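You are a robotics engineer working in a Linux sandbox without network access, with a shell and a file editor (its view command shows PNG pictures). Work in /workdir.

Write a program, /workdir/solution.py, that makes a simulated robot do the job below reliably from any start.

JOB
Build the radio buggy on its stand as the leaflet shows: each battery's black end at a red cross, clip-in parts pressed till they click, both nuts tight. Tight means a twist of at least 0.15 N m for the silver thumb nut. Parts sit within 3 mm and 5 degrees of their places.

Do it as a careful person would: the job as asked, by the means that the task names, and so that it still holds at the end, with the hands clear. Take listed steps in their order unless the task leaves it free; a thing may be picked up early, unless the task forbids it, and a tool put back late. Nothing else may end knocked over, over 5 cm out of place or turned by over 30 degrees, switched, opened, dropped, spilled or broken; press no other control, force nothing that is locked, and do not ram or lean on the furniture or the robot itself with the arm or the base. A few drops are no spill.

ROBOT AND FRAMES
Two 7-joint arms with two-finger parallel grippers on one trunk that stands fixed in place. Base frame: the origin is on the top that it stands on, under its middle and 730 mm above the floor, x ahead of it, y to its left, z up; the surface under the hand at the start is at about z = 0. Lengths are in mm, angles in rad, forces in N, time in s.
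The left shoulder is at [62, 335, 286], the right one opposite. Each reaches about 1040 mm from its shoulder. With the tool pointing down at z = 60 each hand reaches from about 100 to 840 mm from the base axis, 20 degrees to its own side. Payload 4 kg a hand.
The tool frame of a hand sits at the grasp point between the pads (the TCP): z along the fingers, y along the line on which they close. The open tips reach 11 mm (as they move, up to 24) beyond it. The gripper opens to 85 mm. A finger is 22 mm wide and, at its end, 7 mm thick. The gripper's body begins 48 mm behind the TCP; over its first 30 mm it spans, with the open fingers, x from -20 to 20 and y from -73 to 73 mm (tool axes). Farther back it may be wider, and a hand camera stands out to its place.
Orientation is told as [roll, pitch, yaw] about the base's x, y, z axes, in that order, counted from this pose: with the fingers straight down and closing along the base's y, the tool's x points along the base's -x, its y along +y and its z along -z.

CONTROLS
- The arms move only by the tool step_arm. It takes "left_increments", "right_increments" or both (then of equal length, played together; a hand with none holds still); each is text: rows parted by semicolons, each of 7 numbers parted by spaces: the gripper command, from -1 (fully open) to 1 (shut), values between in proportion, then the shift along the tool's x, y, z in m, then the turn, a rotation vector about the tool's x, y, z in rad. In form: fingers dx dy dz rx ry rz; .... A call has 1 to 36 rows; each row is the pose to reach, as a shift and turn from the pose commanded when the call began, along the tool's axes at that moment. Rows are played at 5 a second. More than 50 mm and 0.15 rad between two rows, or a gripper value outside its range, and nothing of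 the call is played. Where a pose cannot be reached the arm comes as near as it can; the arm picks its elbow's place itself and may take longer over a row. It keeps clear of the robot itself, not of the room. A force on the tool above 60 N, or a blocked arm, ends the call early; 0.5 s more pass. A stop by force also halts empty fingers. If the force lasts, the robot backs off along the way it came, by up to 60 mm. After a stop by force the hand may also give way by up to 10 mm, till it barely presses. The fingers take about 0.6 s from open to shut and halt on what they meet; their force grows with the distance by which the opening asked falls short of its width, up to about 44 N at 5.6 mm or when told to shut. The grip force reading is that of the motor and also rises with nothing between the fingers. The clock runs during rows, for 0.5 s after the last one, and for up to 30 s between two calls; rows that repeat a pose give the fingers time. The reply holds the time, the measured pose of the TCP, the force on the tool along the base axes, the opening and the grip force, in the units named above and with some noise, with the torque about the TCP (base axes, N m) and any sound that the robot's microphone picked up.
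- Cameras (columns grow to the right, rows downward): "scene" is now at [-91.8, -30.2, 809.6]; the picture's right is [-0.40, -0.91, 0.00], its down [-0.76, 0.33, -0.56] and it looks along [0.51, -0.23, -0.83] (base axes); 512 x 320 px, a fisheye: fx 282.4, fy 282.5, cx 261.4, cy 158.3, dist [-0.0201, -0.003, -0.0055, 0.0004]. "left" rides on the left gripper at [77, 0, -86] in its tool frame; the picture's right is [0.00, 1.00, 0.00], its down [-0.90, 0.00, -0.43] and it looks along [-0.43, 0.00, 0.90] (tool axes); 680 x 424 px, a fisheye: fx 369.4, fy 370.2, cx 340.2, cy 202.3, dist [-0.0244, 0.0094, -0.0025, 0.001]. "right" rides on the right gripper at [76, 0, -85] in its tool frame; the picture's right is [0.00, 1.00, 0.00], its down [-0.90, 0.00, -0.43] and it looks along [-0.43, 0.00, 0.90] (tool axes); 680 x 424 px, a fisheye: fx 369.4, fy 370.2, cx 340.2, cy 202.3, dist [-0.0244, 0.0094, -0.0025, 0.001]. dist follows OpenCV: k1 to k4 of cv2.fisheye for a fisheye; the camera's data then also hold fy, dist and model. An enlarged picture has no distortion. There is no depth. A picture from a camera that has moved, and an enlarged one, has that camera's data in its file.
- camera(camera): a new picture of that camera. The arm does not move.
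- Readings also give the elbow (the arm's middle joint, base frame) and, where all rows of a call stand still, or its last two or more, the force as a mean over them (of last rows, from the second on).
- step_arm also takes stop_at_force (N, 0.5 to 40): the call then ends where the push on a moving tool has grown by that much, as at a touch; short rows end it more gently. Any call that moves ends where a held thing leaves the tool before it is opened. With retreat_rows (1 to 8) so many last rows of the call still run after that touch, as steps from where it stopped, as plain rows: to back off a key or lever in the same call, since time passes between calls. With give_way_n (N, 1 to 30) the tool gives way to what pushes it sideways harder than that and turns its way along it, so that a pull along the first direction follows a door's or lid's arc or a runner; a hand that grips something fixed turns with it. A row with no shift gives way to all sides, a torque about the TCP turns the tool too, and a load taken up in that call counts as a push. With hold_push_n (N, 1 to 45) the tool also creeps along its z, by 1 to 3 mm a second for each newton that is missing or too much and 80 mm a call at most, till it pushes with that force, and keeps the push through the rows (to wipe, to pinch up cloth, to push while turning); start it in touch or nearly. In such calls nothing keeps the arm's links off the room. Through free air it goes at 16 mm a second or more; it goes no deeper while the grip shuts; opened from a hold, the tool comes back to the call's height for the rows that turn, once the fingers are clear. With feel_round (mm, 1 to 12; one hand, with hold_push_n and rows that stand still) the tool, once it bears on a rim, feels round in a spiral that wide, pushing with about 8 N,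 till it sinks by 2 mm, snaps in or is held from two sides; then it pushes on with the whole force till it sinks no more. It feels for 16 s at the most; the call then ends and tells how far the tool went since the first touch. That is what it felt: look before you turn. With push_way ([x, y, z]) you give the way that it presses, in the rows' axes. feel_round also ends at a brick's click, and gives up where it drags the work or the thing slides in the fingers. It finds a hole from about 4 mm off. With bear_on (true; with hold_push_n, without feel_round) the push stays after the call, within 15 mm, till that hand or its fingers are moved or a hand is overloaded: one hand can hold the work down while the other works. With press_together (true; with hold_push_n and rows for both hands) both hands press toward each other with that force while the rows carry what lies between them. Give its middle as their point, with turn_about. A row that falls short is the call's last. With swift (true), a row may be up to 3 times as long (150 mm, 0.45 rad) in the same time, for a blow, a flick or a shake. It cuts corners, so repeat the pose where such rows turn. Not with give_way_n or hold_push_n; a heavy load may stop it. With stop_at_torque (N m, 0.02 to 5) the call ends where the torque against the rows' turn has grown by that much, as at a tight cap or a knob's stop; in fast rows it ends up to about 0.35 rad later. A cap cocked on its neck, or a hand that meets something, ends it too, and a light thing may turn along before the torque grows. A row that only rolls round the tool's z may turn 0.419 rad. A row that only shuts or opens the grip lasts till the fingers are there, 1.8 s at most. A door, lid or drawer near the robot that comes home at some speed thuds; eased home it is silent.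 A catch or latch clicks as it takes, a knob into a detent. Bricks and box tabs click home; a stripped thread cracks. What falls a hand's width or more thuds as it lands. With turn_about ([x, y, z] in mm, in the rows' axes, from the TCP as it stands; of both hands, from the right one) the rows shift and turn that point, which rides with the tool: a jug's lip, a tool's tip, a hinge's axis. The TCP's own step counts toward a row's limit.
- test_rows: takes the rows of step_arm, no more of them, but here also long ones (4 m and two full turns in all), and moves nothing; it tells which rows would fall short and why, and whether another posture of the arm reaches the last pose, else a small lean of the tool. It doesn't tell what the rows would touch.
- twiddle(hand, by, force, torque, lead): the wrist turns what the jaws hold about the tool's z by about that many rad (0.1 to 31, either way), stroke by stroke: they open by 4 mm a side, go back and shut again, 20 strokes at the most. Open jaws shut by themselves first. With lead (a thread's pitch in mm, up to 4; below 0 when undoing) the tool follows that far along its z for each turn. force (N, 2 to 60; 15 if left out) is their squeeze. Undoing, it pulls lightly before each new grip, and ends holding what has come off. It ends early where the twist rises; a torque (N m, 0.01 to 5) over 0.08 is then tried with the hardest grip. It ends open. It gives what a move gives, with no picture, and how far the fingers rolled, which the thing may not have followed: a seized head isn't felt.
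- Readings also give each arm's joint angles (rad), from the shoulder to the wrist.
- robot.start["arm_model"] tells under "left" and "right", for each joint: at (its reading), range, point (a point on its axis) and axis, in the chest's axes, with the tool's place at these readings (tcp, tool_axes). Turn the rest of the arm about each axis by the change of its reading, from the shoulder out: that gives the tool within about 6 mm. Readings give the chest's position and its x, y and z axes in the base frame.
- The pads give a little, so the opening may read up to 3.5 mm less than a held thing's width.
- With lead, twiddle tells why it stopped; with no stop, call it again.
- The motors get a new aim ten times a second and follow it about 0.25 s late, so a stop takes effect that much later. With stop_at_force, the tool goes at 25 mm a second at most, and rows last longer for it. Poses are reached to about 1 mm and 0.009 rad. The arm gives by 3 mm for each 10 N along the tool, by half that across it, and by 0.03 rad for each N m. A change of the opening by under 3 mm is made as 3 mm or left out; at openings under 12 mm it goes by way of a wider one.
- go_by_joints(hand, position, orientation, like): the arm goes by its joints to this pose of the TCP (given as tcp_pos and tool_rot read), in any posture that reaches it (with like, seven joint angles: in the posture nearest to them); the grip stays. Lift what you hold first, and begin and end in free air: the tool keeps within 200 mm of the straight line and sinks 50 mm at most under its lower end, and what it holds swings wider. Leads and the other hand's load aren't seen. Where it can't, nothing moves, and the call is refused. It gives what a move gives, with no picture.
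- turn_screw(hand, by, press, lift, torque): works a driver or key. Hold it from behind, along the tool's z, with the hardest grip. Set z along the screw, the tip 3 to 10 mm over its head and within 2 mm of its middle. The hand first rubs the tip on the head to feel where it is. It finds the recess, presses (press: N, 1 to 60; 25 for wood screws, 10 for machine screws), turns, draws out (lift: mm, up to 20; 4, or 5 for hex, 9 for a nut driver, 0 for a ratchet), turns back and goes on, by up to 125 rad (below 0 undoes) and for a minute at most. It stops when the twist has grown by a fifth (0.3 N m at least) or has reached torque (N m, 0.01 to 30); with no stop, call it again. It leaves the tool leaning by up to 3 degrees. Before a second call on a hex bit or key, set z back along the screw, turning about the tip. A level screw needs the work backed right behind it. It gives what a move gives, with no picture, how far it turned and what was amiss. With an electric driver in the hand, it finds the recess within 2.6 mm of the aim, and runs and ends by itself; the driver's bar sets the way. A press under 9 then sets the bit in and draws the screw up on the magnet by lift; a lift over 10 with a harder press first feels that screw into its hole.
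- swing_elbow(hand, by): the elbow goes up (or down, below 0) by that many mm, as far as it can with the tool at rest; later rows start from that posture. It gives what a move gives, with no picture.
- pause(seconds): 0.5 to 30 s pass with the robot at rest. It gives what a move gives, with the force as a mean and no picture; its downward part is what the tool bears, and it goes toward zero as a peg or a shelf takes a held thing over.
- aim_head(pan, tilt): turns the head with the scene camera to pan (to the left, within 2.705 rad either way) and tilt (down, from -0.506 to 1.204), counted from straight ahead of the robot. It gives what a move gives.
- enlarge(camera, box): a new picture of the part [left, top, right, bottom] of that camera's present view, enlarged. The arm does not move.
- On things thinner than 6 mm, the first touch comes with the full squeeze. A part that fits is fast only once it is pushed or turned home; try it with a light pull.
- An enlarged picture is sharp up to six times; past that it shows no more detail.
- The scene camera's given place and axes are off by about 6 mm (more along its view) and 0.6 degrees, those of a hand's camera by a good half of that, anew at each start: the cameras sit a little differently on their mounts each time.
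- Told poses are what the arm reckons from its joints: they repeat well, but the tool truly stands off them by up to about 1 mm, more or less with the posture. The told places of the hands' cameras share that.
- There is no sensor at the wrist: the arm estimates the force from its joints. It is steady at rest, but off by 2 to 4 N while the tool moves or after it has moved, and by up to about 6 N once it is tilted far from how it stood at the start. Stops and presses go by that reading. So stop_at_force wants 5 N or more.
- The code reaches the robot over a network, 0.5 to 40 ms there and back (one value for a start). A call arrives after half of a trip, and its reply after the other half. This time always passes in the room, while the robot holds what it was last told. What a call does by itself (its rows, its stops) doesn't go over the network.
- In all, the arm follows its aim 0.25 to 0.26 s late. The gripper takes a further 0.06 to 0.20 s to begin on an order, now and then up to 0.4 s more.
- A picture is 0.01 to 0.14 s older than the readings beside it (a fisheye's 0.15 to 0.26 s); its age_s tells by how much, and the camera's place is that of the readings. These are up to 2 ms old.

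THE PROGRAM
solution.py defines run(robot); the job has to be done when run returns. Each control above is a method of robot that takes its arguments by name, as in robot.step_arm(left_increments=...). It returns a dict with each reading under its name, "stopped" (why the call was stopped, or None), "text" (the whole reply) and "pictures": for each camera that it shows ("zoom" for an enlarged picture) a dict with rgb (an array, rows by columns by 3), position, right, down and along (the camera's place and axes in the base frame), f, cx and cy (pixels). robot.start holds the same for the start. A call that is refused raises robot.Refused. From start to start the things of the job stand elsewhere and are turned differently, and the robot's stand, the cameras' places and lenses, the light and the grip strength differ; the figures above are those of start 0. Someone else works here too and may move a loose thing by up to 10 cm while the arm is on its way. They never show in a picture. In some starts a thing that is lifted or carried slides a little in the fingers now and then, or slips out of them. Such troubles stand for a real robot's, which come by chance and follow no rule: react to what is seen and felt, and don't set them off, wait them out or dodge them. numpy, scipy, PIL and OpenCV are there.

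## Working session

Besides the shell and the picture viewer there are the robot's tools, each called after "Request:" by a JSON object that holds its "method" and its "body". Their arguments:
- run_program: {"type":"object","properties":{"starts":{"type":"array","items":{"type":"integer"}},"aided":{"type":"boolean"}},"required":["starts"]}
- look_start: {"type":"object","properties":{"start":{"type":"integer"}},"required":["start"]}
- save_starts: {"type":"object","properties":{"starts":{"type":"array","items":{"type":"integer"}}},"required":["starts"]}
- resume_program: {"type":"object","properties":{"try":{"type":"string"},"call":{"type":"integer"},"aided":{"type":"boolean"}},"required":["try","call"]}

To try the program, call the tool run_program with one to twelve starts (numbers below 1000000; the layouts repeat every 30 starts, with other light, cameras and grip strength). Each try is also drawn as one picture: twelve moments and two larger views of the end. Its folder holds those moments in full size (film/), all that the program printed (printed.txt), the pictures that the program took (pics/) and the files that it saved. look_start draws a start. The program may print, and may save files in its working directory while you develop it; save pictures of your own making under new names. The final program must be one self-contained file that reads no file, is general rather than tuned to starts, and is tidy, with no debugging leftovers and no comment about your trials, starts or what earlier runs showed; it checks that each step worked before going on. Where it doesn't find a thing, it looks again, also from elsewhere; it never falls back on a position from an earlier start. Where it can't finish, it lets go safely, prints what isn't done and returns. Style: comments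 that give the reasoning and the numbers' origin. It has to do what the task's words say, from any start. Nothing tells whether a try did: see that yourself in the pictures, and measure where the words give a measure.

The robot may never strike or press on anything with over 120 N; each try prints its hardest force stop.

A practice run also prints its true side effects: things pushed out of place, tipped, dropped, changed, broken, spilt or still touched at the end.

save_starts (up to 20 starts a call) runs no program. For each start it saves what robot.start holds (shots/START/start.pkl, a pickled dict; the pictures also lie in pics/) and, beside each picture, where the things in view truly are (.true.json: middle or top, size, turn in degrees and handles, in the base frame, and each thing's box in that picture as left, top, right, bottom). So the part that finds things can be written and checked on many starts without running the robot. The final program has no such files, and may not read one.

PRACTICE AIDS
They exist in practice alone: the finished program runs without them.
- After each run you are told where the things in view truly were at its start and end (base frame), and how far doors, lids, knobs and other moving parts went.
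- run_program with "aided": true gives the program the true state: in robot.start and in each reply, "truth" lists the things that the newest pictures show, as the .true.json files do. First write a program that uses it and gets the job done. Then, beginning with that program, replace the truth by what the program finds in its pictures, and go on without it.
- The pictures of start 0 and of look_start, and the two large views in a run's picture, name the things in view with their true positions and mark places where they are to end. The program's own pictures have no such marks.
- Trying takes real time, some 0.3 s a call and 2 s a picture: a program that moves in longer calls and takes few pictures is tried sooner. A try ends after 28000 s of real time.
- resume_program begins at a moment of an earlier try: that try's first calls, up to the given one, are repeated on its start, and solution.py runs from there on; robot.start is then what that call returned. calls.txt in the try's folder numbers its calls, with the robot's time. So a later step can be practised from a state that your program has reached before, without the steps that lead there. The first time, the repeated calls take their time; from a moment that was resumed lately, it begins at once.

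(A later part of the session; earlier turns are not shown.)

```bash
cd /workdir; python3 tools/shown.py 044_start41 124 132 137 141 153 171 raw; grep -n -i "motor" runs/044_start41/printed.txt | head; grep -n "MOTOR" -B1 -A14 src/b_models.py | sed -n 1,70p
```

```text
1:motor: stopped (left hand): the held thing left the tool; the commanded pose is now the measured one
231-
232:MOTOR = Kind('motor', motor_pieces(), [Hold(1, (-12.6, 21.4), 65), Hold(0, (-7.75, 7.75), 150), Hold(2, (-10, 10), 50)],
233-             [X, -Z, -Y], half_turn=Y)
234-# A squeezed tyre takes the whole axle out of shape. Across the tread that does no harm; across its width it would.
235-AXLE_HOLDS = [Hold(0, (-23.5, 23.5), 80, squash=15.5)]
236-REAR_AXLE = Kind('rear axle', axle_pieces() + [lathe(1, [(9, 12.1), (15, 12.1)], 'white', sides=20)], AXLE_HOLDS,
237-                 [-Z, Y, -Y], round_about=Y)
238-FRONT_AXLE = Kind('front axle', axle_pieces(), AXLE_HOLDS, [-Z, Y], half_turn=Z, round_about=Y, family=REAR_AXLE)
239-COVER = Kind('gearbox cover', cap_pieces(23, 29, 'blue'), [Hold(0, (-23, 23), 200), Hold(1, (-27, 27), 150)],
240-             [-Z, X, Z, Y, (0, 18.2, -6.9)], half_turn=Z)
241-CLAMP = Kind('axle clamp', cap_pieces(14, 23, 'green'), [Hold(0, (-14, 14), 180), Hold(1, (-27, 27), 60)],
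242-             [-Z, X, Z, (0, 18.2, -6.9)], half_turn=Z)
243-BATTERY = Kind('battery', [lathe(0, [(-25, 6.3), (-24.3, 7)], 'steel'), lathe(0, [(23.3, 7), (24, 6.3)], 'steel'),
244-                           lathe(0, [(-24.3, 7), (9, 7)], 'orange'), lathe(0, [(9, 7), (23.3, 7)], 'black'),
245-                           lathe(0, [(24, 2.5), (25.2, 2.5)], 'steel', sides=12)],
246-               [Hold(1, (-7, 7), 60, bite=2.5), Hold(0, (-25, 25.2), 17, firm=False)], [-Z, -X], round_about=X)
```

View /workdir/view/a.png

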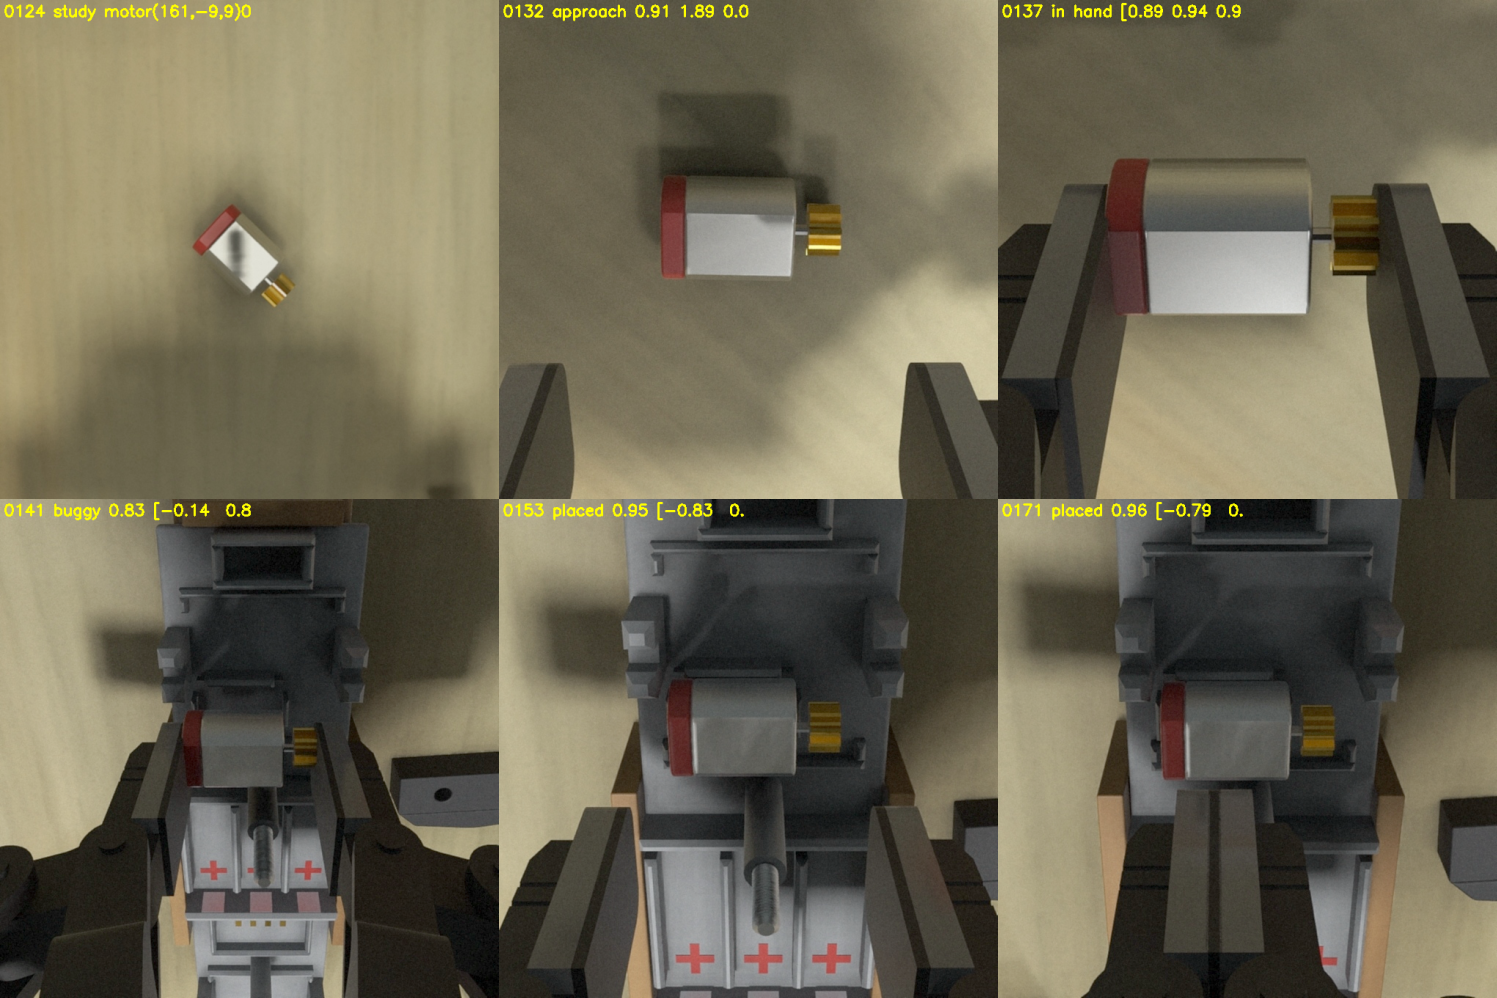

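```bash
cd /workdir; grep -n "def motor_pieces" -A16 src/b_models.py; for r in 43 46 77; do awk '/CHECKPOINT 1/{exit} {print}' runs/044_start$r/log.txt | grep -v -E "went (left|right)|calibrate|search" | sed -e 's/  */ /g; s/\[ /[/g; s/ \]/]/g' | cut -c1-150 | tail -22; echo; done
```

```text
60:def motor_pieces():
61-    # A circle of 20 mm with two flats 15.5 mm apart.
62-    arc = np.linspace(-0.887, 0.887, 7)
63-    outline = 10 * np.vstack([s * np.c_[np.sin(arc), np.cos(arc)] for s in BOTH])
64-    return [prism(1, outline, (-12.6, -8), 'red'), prism(1, outline, (-8, 12.3), 'steel'),
65-            lathe(1, [(12.3, 1), (15.2, 1)], 'steel', sides=8),
66-            lathe(1, [(15.2, 4.9), (21.4, 4.9)], 'brass', sides=16)]
67-
68-
69-def axle_pieces():
70-    pieces = [lathe(1, [(-28, 2), (28, 2)], 'steel', sides=16)]
71-    for s in BOTH:
72-        pieces += [lathe(1, [(s * 27.6, 4.3), (s * 29, 5.6), (s * 34, 5.6)], 'yellow', sides=16),
73-                   lathe(1, [(s * 34, 19.5), (s * 36.5, 23.5), (s * 51.5, 23.5), (s * 54, 19.5)], 'black', sides=20),
74-                   lathe(1, [(s * 33.9, 14.5), (s * 54.1, 15)], 'yellow', sides=16)]
75-    return pieces
76-
 82 317.6 in hand [0.95 0.96 0.96 0.97] [0. 0. 0.] [0. 0. -0.]
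 86 327.5 in hand [0.95 0.98 0.99 0.99] [0. 0. 0.] [0. 0. 0.]
 90 332.7 plan motor right 3.18 True 1.05 0.52 1
 96 352.3 approach 0.99 1.53 0.00 -0.65
 96 352.3 plan motor right 3.61 True 1.04 0.52 1
 99 358.0 approach 0.98 0.53 0.00 0.06
 102 362.3 grasp False 34.00 34.00 [0.07 0.07 0.04] [-2.6 -1. -0.1]
 104 363.4 in hand [0.74 0.93 0.93 0.93] [0.26 -0.15 0.72] [-0.17 0.17 0.07]
 110 376.1 in hand [0.96 0.96 0.97 0.76] [0. 0. 0.] [0. -0. 0.]
 110 376.1 buggy 0.86 [0.08 0.45 0.75] -0.05
 110 376.1 line up [-0.94 -0.52 11.24] [0.21 0.12 0.02]
 112 379.1 <step_arm> stopped in row 5 (right hand): the force on the tool changed by as much as was asked; the commanded pose now lies on the row's l
 112 379.1 down True [0.36 0.68 0.84] [1.1 1.2 1.]
 113 381.6 <step_arm> heard: snap
 113 381.6 pushed [0.66 0.68 -3.66] [0. -2.4 27.1]
 115 384.5 <step_arm> heard: pop
 117 386.0 buggy 0.90 [0.01 0.35 0.16] -0.13
 117 386.0 placed 0.98 [0.04 0.21 0.18] 0.98 1.20
 122 396.3 <step_arm> heard: snap | stopped in row 8 (right hand): the force on the tool changed by as much as was asked; the commanded pose now lies 
 123 398.8 pressed 27 [0.19 0.43 -0.22] [-3.8 -5.6 26.6]
 125 399.9 buggy 0.86 [0.69 0.75 0.07] -0.05
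 125 399.9 placed 0.93 [-0.28 0.07 0.3] 0.94 0

 83 299.0 approach 0.92 0.44 0.00 2.25
 86 303.9 grasp False 34.00 34.00 [0.27 -0.15 0.25] [1.3 1.3 1.5]
 88 305.0 in hand [0.88 0.95 0.95 0.95] [-0.44 -0.19 0.13] [0.08 0.11 -0.01]
 90 307.4 in hand [0.98 0.99 0.99 0.99] [0. 0. 0.] [-0. 0. -0.]
 92 310.1 <step_arm> stopped in row 4 (right hand): the force on the tool changed by as much as was asked; the commanded pose now lies on the row's li
 94 312.8 plan motor left 3.13 True 0.79 0.78 1
 100 329.1 approach 0.99 1.18 0.01 0.58
 103 333.4 grasp False 34.00 34.00 [-0.19 -0.48 -0.05] [2.3 2. 0.8]
 105 334.5 in hand [0.93 0.99 0.95 0.94] [-0.29 0.35 0.19] [0.1 0.07 -0.19]
 110 348.8 in hand [0.95 0.95 0.96 0.87] [0. 0. 0.] [-0. -0. 0.]
 110 348.8 buggy 0.75 [-0.05 1.2 0.37] -0.18
 110 348.8 line up [-1.72 -0.1 11.51] [0.05 -0.03 -0.03]
 112 351.6 down False [0.38 0.1 0.61] [0.8 1.9 5.5]
 113 354.1 <step_arm> heard: snap
 113 354.1 pushed [0.58 -0.2 -0.49] [-0.9 2.5 25.2]
 115 357.2 <step_arm> heard: pop
 117 358.7 buggy 0.85 [0.22 0.82 0.07] -0.17
 117 358.7 placed 0.98 [0.28 0.08 0.04] 0.98 1.20
 122 368.1 <step_arm> heard: snap | stopped in row 8 (left hand): the force on the tool changed by as much as was asked; the commanded pose now lies o
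 123 370.6 pressed 27 [-0.09 0.18 -0.55] [-3.9 4.9 28.8]
 125 371.7 buggy 0.84 [0.23 0.58 -0.17] -0.14
 125 371.7 placed 0.97 [-0.08 -0.01 -0.16] 0.97 0

 249 758.4 grasp False 33.90 34.00 [0.13 -0.02 0.03] [1.7 -0.3 0.5]
 251 759.5 in hand [0.77 0.92 0.95 0.92] [-0.89 -0.13 0.58] [-0.07 -0.04 -0.08]
 254 768.9 in hand [0.66 0.73 0.93 0.94] [0.22 -0.01 4.12] [0.11 23.61 -0.06]
 254 768.9 buggy 0.80 [0. 0.31 0.23] 0.14
 254 768.9 line up [-0.34 -0.08 7.27] [-23.57 -0. -0.18]
 256 771.0 in hand [0.89 0.9 0.91 0.66] [0. 0. 0.] [0. -0. -0.]
 256 771.0 buggy 0.83 [-0.34 0.17 -0.] 0.07
 256 771.0 line up [0.28 -0.13 9.45] [-0.03 -0.13 -0.04]
 258 773.9 down False [0.08 -0.33 0.45] [-0.9 2.3 5.1]
 259 776.4 pushed [0.38 -2.93 -3.05] [-0.7 3.1 26.1]
 261 777.3 in hand [0.68 0.77 0.86 0.92] [-1.38 -0.06 -3.07] [0.21 -39.44 -0.33]
 261 777.3 buggy 0.78 [-0.29 -0.28 0.43] 0.10
 261 777.3 line up [0.13 0.91 2.21] [39.17 -0.02 0.22]
 263 779.9 in hand [0.95 0.95 0.95 0.95] [0. 0. 0.] [-0. -0. -0.]
 263 779.9 buggy 0.76 [-0.39 -0.03 -0.07] 0.31
 263 779.9 line up [-0.28 1.44 8.52] [0.27 0.09 -0.19]
 265 783.2 <step_arm> stopped in row 6 (left hand): the force on the tool changed by as much as was asked; the commanded pose now lies on the row's li
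 265 783.2 down True [0.42 -0.56 2.22] [2.1 2.3 -0.2]
 266 787.4 <step_arm> the left tool went since the first touch: [-0.1, 0.1, -1.1] | heard: snap | stopped in row 6 (left hand): it sank and bears agai
 266 787.4 felt round [0.22 -0.36 0.42] [1.6 1.8 -1.5]
 270 791.1 buggy 0.79 [-0.25 0.08 0.34] 0.09
 270 791.1 placed 0.95 [-0.05 0.12 0.46] 0.95 0
```

```bash
cd /workdir; cat tools/shown.py; python3 tools/shown.py 044_start46 100 105 110 117 125 raw; cp view/a.png view/b.png;  python3 tools/shown.py 044_start41 124 132 137 141 153 171; ls runs/044_start41 | grep -v pkl
```

```text
"""shown.py run [calls...]: sheet of noted views with model edges"""
exec(open('/workdir/tools/meas.py').read())
def unname(s): return eval(s) if isinstance(s, str) else Solid(s)
def load_note(f):
    d=pickle.load(open(f,'rb')); T=d['told']; m=Mount(); m.offset=d['mount']
    v=View(dict(rgb=cv2.imdecode(d['jpg'],1),position=T[:3,3],right=T[:3,0],along=T[:3,2],f=d['f'],cx=d['centre'][0]+.5,cy=d['centre'][1]+.5),m)
    v.cover=[Thing(Solid(p),T) for p,T in d['cover']]
    v.things=[Thing(unname(s),T) for s,T in d['things']]
    v.room=[Thing(unname(s),T) for s,T in d['room']]
    v.others=[t for t in v.room if not any(t.solid is u.solid and np.linalg.norm(t.middle-u.middle)<12 for u in v.things)]
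    v.text=d['text']; return v
def notes(run,calls):
    fs=sorted(glob.glob('/workdir/runs/%s/n[0-9]*.pkl'%run) or glob.glob('/workdir/runs/%s*/n[0-9]*.pkl'%run),key=lambda f:[int(x) for x in f.split('/n')[-1][:-4].split('_')])
    by={int(f.split('/n')[-1][:4]):f for f in fs}
    return [by[c] for c in (calls or by)]
if __name__=='__main__' and sys.argv[0].endswith('shown.py'):
    a=sys.argv[2:]; raw='raw' in a; a=[int(x) for x in a if x!='raw']
    ims=[]
    for f in notes(sys.argv[1],a):
        v=load_note(f); im=overlay(v,[] if raw else v.things,others=v.others)
        cv2.putText(im,f.split('/n')[-1][:4]+' '+v.text[:22],(5,22),0,0.7,(0,255,255),2); ims.append(im)
    n=len(ims); cols=1 if n==1 else 2 if n<=4 else 3 if n<=9 else 4 if n<=16 else 6
    sheet(ims,cols,sc=min(1,2.2/cols))
calls.txt
fault.txt
film
film.png
log.txt
pics
printed.txt
solution.py
```

View /workdir/view/b.png

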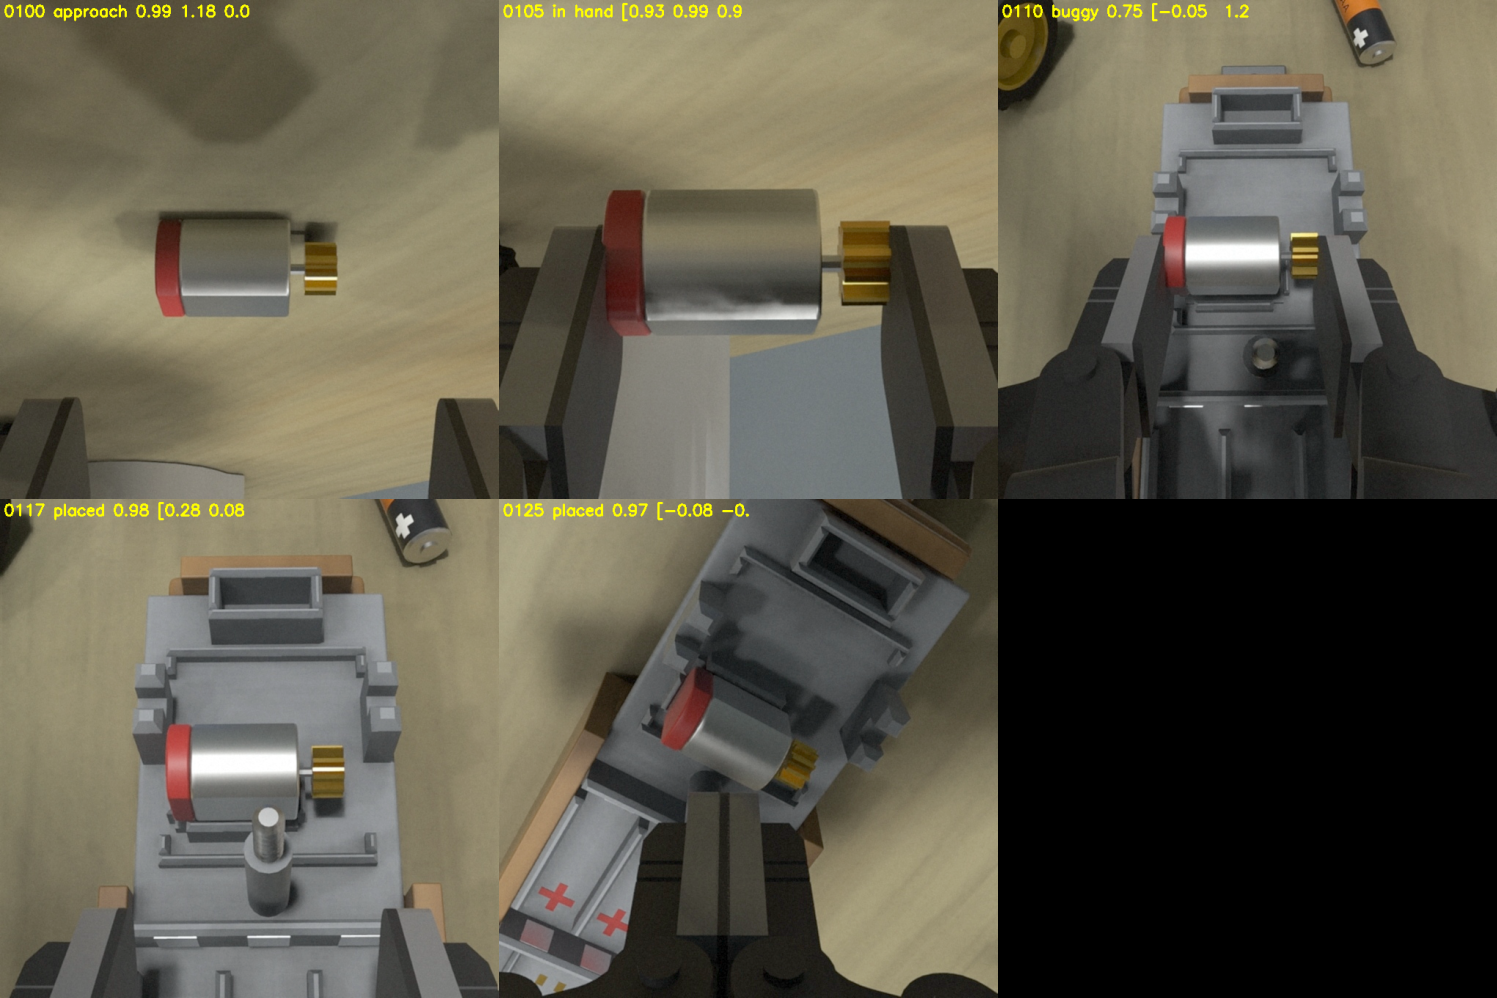

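View /workdir/view/a.png

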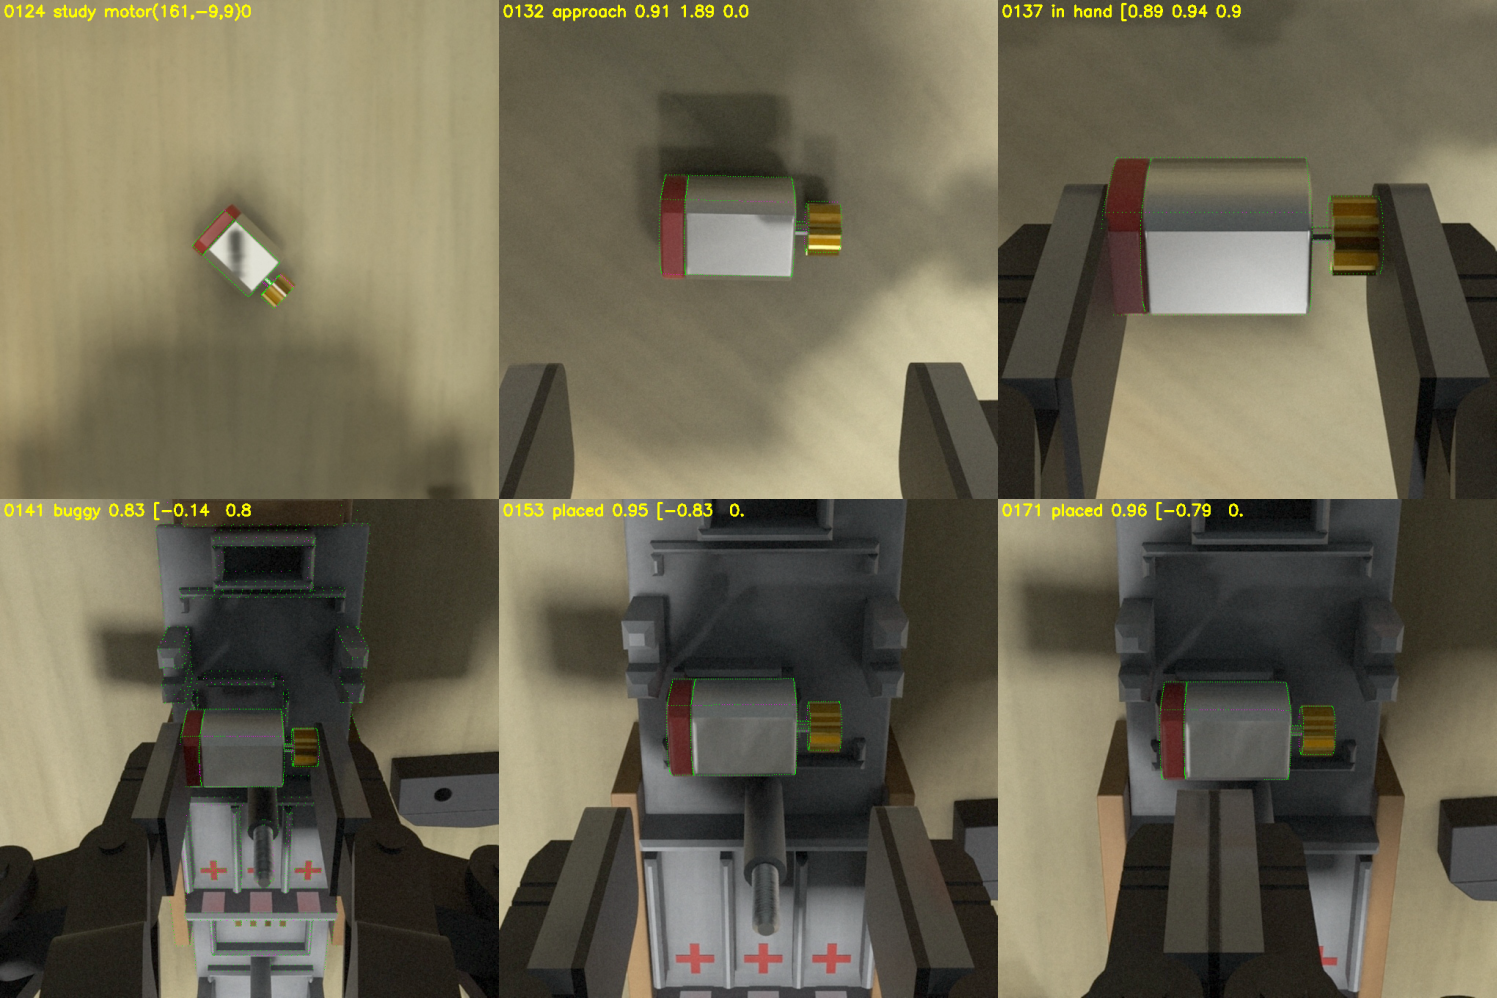

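```bash
cd /workdir; sed -n 1,45p src/g_work.py; sed -n 121,203p src/g_work.py; grep -l "no click was heard" runs/*/printed.txt
```

```text
# ---------------------------------------------------------------- looking about

class Lookout:
    """Uses the cameras to keep the room's picture of things true."""

    def __init__(self, session, room):
        self.session, self.room = session, room

    def park(self):
        for hand in self.room.hands:
            joints = self.room.parking(hand)
            self.room.travel(hand, joints)
            hand.resting = joints

    def get_bearings(self, pan):
        """Finds the room's fixed things with the head, and then more exactly with the hands."""
        room, mount = self.room, Mount()
        # The first look is only good for getting the arms out of the way; later ones are spares.
        for k, aside in enumerate((0, 0, -0.4, 0.4)):
            self.session.call('aim_head', pan=pan + aside, tilt=1.1)
            # Six overlapping squares cover its picture of 512 x 320 pixels.
            find_room(room, [self.session.enlarge('scene', (u, v, u + 190, v + 190), mount)
                             for u in (0, 161, 322) for v in (0, 130)])
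            note('room', room.table, *[(t.pose[:3, 3], np.degrees(rotvec(t.pose)[2]).round()) for t in (*room.things, *room.furniture[1:-4])])
            if k and room.chassis is not None and len(room.racks) == 2:
                break
            self.park()
        if room.chassis is None:
            raise Trouble('the chassis is not in sight')
        rough = room.chassis.pose
        for hand in room.hands:
            self.calibrate(hand)
        # The head's camera is off by much the same for all that it saw.
        error = (room.chassis.pose - rough)[:3, 3] * (1, 1, 0)
        room.table = tuple(corner + error[:2] for corner in room.table)
        for thing in (*room.racks, *room.furniture[1:]):
            thing.pose = shift(error) @ thing.pose
        for rack in room.racks:
            top = self.look_down(rack.middle, rack.solid.radius + 40)
            yaw = np.arctan2(rack.pose[1, 0], rack.pose[0, 0])
            rack.pose = (top.fixture(rack.solid, (yaw, yaw + np.pi), spots=[top.lifted(rack.middle, 0)]) or rack).pose
            note('rack', rack.pose[:3, 3], np.degrees(rotvec(rack.pose)[2]), view=top.views[0], things=[rack])

            return [kind for kind in needed if families[kind.family] > 0]

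        while len(unseen) and lacking():
            worth = np.exp(-np.linalg.norm(unseen - around, axis=1) / 250)
            point = unseen[np.argmax((cdist(unseen, unseen) < 140) @ worth * worth)]
            unseen = unseen[np.linalg.norm(unseen - point, axis=1) > 70]
            try:
                top = self.look_down(point, 200, slant)
                before = room.parts
                examine(room, top, wanted, guesses)
                found = [part for part in room.parts if top.covered(part)[2] > 0.5]  #DEV
                # Near the picture's rim a part may be cut off, so that does not count as seen.
                inner = int(22 / top.step)
                top.seen = cv2.erode(top.seen.astype(np.uint8), np.ones((2 * inner + 1,) * 2), borderValue=0) > 0
                unseen = unseen[~top.shows_cells(top.cells(unseen))]
                # What was seen before and is missed now gets a look from right above, before other places.
                places = np.array([point, *(part.middle for part in room.parts)])
                for part in before:
                    if np.linalg.norm(places - part.middle, axis=1).min() > 40:
                        unseen = np.vstack([unseen, *[part.middle * (1, 1, 0)] * 30])
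                note('search', point, len(unseen), *found, view=top.views[0], things=found, top=(point, 215))
                if thorough and len({kind.family for kind in lacking()}) == 1:
                    self.rummage(top, lacking()[0])
            except Trouble as trouble:
                print(f'a look at the table was left out: {trouble}')

    def rummage(self, top, kind):
        """A part that has fallen on something may lie anyhow, so any unexplained patch of its colours is studied."""
        parts = []
        for spot in top.spots(kind.solid, 0.06 * len(kind.solid.skin(2))):
            middle = top.lifted(spot, self.room.level(top.lifted(spot, 30)) + 10)
            parts.append(Part(kind, shift(middle - carry(kind.rests[0], kind.solid.middle)) @ kind.rests[0]))
        for part in [part for part in parts if self.room.touching(part, 15)][:2]:
            self.study(part, top.views[0])
            if part in self.room.parts:
                break

    def inspect(self, seen, kind, wanted, slant=0, guesses=()):
        """Looks closely at where a part was seen; returns the nearest part of this kind as it lies now, or None."""
        room, point = self.room, seen.middle
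        room.parts = [other for other in room.parts if other is not seen]
        top = self.look_down(point, seen.solid.radius + 60, slant)
        found = examine(room, top, wanted, [seen, *guesses])
        note('inspect', kind.name, *found, view=top.views[0], things=found, top=(point, seen.solid.radius + 75))
        found = [other for other in found if other.kind is kind]
        if not found:
            return None
        part = min(found, key=lambda other: np.linalg.norm(other.middle - point))
        if room.misses or part.support < 0.7 or room.touching(part, 3):
            self.study(part, top.views[0])
        return part if part in room.parts else None

    def study(self, part, view):
        """Looks from more sides at a part and those that it may lean on; what proves false is struck off.

        One view does not tell how high they are or how they lean.
        """
        room, views = self.room, [view]
        heap = [part, *(other for other in room.touching(part, 8) if other in room.parts)]
        fixed = [thing for thing in room.things if thing not in heap]
        skin = carry(part.pose, part.solid.skin(4))
        note('study', *heap, view=view, things=heap)
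        while len(views) < 4:
            sights = []
            for bearing in STEPS[::2]:
                line = np.array([0.68 * np.cos(bearing), 0.68 * np.sin(bearing), -0.73])
                eye = part.middle - 230 * line
                hidden = np.any([thing.cast(eye, skin - eye)[0] < 0.97 for thing in fixed], axis=0).mean()
                alike = max(line @ unit(part.middle - view.pose[:3, 3]) for view in views)
                sights += [(bearing, tilt, 4 * hidden + 3 * (0.75 - tilt) + 8 * alike) for tilt in (0.75, 0.5)]
            views.append(self.aim(part.middle, sights, 230).look(np.vstack([one.outline(30) for one in heap])))
            note('study+', view=views[-1], things=heap)
            if len(views) == 2 and all(one.support > 0.7 and lies_level(one, views, room.things) for one in heap):
                note('settle level', part)
                return
        room.parts = [other for other in room.parts if other not in heap]
        # The clearest comes first, and nothing else is then seen in its place.
        for one in sorted(heap, key=lambda one: -one.support):
            before = one.pose  #DEV
            settle(one, views, room.things)
            note('settle', one, np.degrees(rotvec(one.pose @ inv(before))), view=views[-1], things=[one])
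            if one.support > one.kind.least_support + 0.05 and not any(map(one.overlaps, room.parts)):
                room.parts.append(one)
```

```bash
cd /workdir; cat src/c_vision.py
```

```text
# ---------------------------------------------------------------- fitting models to pictures

class View:
    """An enlarged picture (so a plain pinhole one) with the pose of its camera."""

    def __init__(self, picture, mount=None):
        self.rgb = picture['rgb']
        right, along = unit(picture['right']), unit(picture['along'])
        right = unit(right - along * (right @ along))
        self.told = frame(right, np.cross(along, right), along, picture['position'])
        self.f = picture['f']
        # Pixel centres are at whole numbers here, at halves in the camera's data.
        self.centre = np.array([picture['cx'], picture['cy']]) - 0.5
        self.mount = Mount() if mount is None else mount
        self.size = np.array(self.rgb.shape[1::-1])
        self.cover = []     # parts of the robot that stand in the picture
        # In logarithms, light level and colour cast drop out of every difference.
        self.log = np.log(cv2.GaussianBlur(self.rgb.astype(np.float32), (0, 0), 0.9) + 6)

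    @property
    def pose(self):
        return self.told @ self.mount.offset

    def pixels(self, points):
        local = carry(inv(self.pose), points)
        return self.centre + self.f * local[..., :2] / np.maximum(local[..., 2:], 1)

    def rays(self, pixels):
        """Rays through pixels, of unit depth."""
        flat = (np.asarray(pixels, float) - self.centre) / self.f
        return np.concatenate([flat, np.ones_like(flat[..., :1])], -1) @ self.pose[:3, :3].T

    def sees(self, pixels, border=0):
        return ((pixels >= border) & (pixels <= self.size - 1 - border)).all(-1)

    def cast(self, things, pixels):
        """Depth and paint of the nearest of the things at each pixel; the table where there is none."""
        rays, origin = self.rays(pixels), self.pose[:3, 3]
        depth, paint = np.full(len(rays), np.inf), np.full(len(rays), PAINTS.index('table'))
        for thing in things:
            off = np.linalg.norm(np.cross(unit(rays), thing.middle - origin), axis=1)
            near = np.flatnonzero(off < thing.solid.radius)
            if len(near):
                reach, its_paint = thing.cast(origin, rays[near])
                closer = reach < depth[near]
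                depth[near[closer]], paint[near[closer]] = reach[closer], its_paint[closer]
        return depth, paint


class Mount:
    """How a camera truly sits relative to its told pose, and the gains that take out its colour cast."""

    def __init__(self):
        self.offset, self.gains = np.eye(4), np.ones(3)


def sample(image, pixels):
    pixels = pixels.astype(np.float32)
    return cv2.remap(image, pixels[..., 0], pixels[..., 1], cv2.INTER_LINEAR, borderMode=cv2.BORDER_REPLICATE)


def stress_hue(steps):
    """Log colour steps with the change of hue stressed: shadows and shading change only brightness."""
    grey = steps.mean(-1, keepdims=True)
    return (grey + 2.5 * (steps - grey)) / np.sqrt(3)


class Edges:
    """Points on the visible edges of a thing, each with the picture's edges that lie near it.

    Offsets are in mm at the point's distance, along the edge's normal in the picture.
    """

    def __init__(self, view, thing, others, reach, count=400):
        solid, eye = thing.solid, view.pose[:3, 3]
        ends = solid.corners[solid.ends]
        facing = np.einsum('esk,ek->es', solid.sides, carry(inv(thing.pose), eye) - ends[:, 0]) > 0
        drawn = (facing[:, 0] != facing[:, 1]) | (facing.all(1) & solid.creased)
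        at = view.pixels(carry(thing.pose, ends))
        drawn &= ((at.max(1) > 0) & (at.min(1) < view.size)).all(1)
        drawn = np.flatnonzero(drawn)
        self.count = 0
        if not len(drawn):
            return
        length = np.linalg.norm(ends[drawn, 1] - ends[drawn, 0], axis=1).sum()
        edge, share = solid.along_edges(drawn, max(0.5, length / (2 * count)))
        direction = unit(ends[edge, 1] - ends[edge, 0]) @ thing.pose[:3, :3].T
        points = carry(thing.pose, ends[edge, 0] + share[:, None] * (ends[edge, 1] - ends[edge, 0]))
        pixels = view.pixels(points)
        tangent = view.pixels(points + direction) - pixels
        depth = (points - eye) @ view.pose[:3, 2]
        scale = view.f / np.maximum(depth, 1)
        keep = np.flatnonzero(view.sees(pixels, 4) & (depth > 20) & (np.linalg.norm(tangent, axis=1) > 0.25 * scale))
        scene = [thing, *(other for other in others if other is not thing), *view.cover]
        keep = keep[view.cast(scene, pixels[keep])[0] > depth[keep] - 0.4]
        self.count = len(keep)
        if not self.count:
            return
        self.points = points[keep]
        self.pixels, tangent, scale = pixels[keep], unit(tangent[keep]), scale[keep, None]
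        self.normal = tangent[:, ::-1] * (1, -1)
        # How the offset changes when the point moves, and when all faces of the thing move outwards.
        flat = (self.pixels - view.centre) / view.f
        self.slope = np.c_[self.normal, -(self.normal * flat).sum(1)] @ view.pose[:3, :3].T
        a, b = solid.sides[edge[keep]].transpose(1, 0, 2) @ thing.pose[:3, :3].T
        self.growth_slope = (self.slope * (a + b)).sum(1) / np.maximum(1 + (a * b).sum(1), 0.5)
        before, after = (view.cast(scene, self.pixels + side * 0.25 * scale * self.normal)[1] for side in (-1, 1))
        self.paints = np.c_[before, after]
        self._find_steps(view, tangent, scale, reach)

    def _find_steps(self, view, tangent, scale, reach):
        half = int(np.clip(reach * np.median(scale), 3, 60)) + 2
        across = np.arange(-half, half + 1)[None, :, None] * self.normal[:, None]
        profile = np.mean([sample(view.log, self.pixels[:, None] + across + t * tangent[:, None])
                           for t in (-3, -1.5, 0, 1.5, 3)], axis=0)
        steps = stress_hue(profile[:, 2:] - profile[:, :-2])
        strength = np.linalg.norm(steps, axis=2)
        # Between two paints the step must go the way that their colours lead one to expect.
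        before, after = self.paints.T
        expected = stress_hue(LOG_COLOURS[after] - LOG_COLOURS[before])
        self.telling = (np.linalg.norm(expected, axis=1) > 0.35) & ~SHINY[before] & ~SHINY[after]
        agreeing = np.einsum('nsk,nk->ns', steps, unit(expected)).clip(0)
        strength = np.where(self.telling[:, None], agreeing ** 2 / (strength + 1e-6) + 0.1 * strength, strength)
        left, here, right = strength[:, :-2], strength[:, 1:-1], strength[:, 2:]
        peaks = np.where((here > left) & (here >= right), here, 0)
        best = np.argsort(-peaks, axis=1)[:, :8]
        left, here, right, peaks = (np.take_along_axis(a, best, 1) for a in (left, here, right, peaks))
        fine = (0.5 * (left - right) / np.minimum(left - 2 * here + right, -1e-6)).clip(-0.5, 0.5)
        self.offsets = (best - (half - 2) + fine) / scale
        # Grain and wood texture make steps of up to about 0.03; real edges 0.1 and more.
        self.trust = peaks ** 2 / (peaks ** 2 + 0.06 ** 2) * (0.5 + 0.5 * peaks / (peaks.max(1, keepdims=True) + 1e-6))
        self.trust *= np.where(before != after, 1, 0.6)[:, None]
        self.pixel_size = 1 / scale[:, 0]

    def match(self, predicted, blur):
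        """Each point's likely offset and the weight it deserves, if it lies near the predicted offset."""
        blur = np.maximum(blur, 0.7 * self.pixel_size)[:, None]
        odds = self.trust * np.exp(-0.5 * ((self.offsets - predicted[:, None]) / blur) ** 2)
        total = odds.sum(1)
        return (odds * self.offsets).sum(1) / (total + 1e-9), total / (total + 0.15)

    def slopes(self, origin):
        """How the offsets change with three shifts, three turns about the origin, and growth."""
        return np.c_[self.slope, np.cross(self.points - origin, self.slope), self.growth_slope]

    def support(self):
        """The share of the points between two paints that have a clear edge of the picture on them."""
        blur = np.maximum(0.4, 1.2 * self.pixel_size)[:, None]
        found = (self.trust * np.exp(-0.5 * (self.offsets / blur) ** 2)).max(1).clip(0, 0.6) / 0.6
        weight = np.where(self.paints[:, 0] != self.paints[:, 1], 1, 0.25)
        return found @ weight / weight.sum()


def solve_edges(terms, stiffness, pull, reach):
    """The step in the unknowns that best lays the models' edges on the pictures' edges.

    terms: (Edges, slopes of their offsets by the unknowns). The prior, a stiffness matrix, draws the
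    step towards pull. Matching starts as wide as the reach and narrows, so that no single wrong edge decides.
    """
    step = np.zeros(len(pull))
    for blur in np.geomspace(reach / 2, min(0.2, reach / 2), 10):
        normal, side = stiffness.copy(), stiffness @ pull
        for edges, slopes in terms:
            offsets, weights = edges.match(slopes @ step, blur)
            # Errors along one edge go together, so a view counts like some 40 points of 0.15 mm each.
            weights = weights * min(1, 40 / edges.count) / 0.15 ** 2
            normal += slopes.T @ (slopes * weights[:, None])
            side += slopes.T @ (weights * offsets)
        step = np.linalg.solve(normal, side)
    return step


def fit(views, thing, others, doubt, reaches=(3, 1.2, 0.6), axes=None):
    """Refines the thing's pose; returns how well the pictures' edges support it, from 0 to 1.

    doubt: how far its middle may be off and how far it may be turned, along the given axes (the base's by default).
    others: what else may be in sight.
    """
    centred = shift(thing.solid.middle)
    start = thing.pose @ centred
    basis = np.eye(7)
    if axes is not None:
        basis[:6, :6] = np.kron(np.eye(2), axes[:3, :3])
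    # Model errors and blur make a thing look some 0.2 mm stouter or slimmer; that must not be taken for its distance.
    stiffness = basis @ np.diag(np.r_[doubt, 0.2] ** -2) @ basis.T
    for reach in (*reaches, None):
        found = [Edges(view, thing, others, reach or 1) for view in views]
        found = [edges for edges in found if edges.count > 10]
        if not found:
            return 0.0
        if reach is None:
            return float(np.mean([edges.support() for edges in found]))
        pose = thing.pose @ centred
        pull = np.r_[start[:3, 3] - pose[:3, 3], rotvec(start @ inv(pose)), 0]
        terms = [(edges, edges.slopes(pose[:3, 3])) for edges in found]
        thing.pose = nudged(pose, solve_edges(terms, stiffness, pull, reach)[:6]) @ inv(centred)


def solve_mount(shots, guess):
    """A hand camera's offset and the level chassis' pose, from pairs of told camera pose and chassis as seen."""
    def poses(v):
        return shift(v[:3]) @ turn(v[3:6]), nudged(guess, np.r_[v[6:9], 0, 0, v[9]])

    def misfit(v):
        offset, chassis = poses(v)
        errors = [inv(chassis) @ told @ offset @ seen for told, seen in shots]
        # The arm's own reckoning is good to about 0.5 mm and a fitted tilt to 0.005 rad.
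        # The cameras sit some 4 mm and 0.006 rad off.
        return np.r_[np.concatenate([np.r_[e[:3, 3] / 0.5, rotvec(e) / 0.005] for e in errors]),
                     v[:3] / 4, v[3:6] / 0.006, v[6:8] / 10, (chassis[2, 3] - DECK) / 0.5]

    return poses(least_squares(misfit, np.zeros(10), x_scale='jac').x)
```

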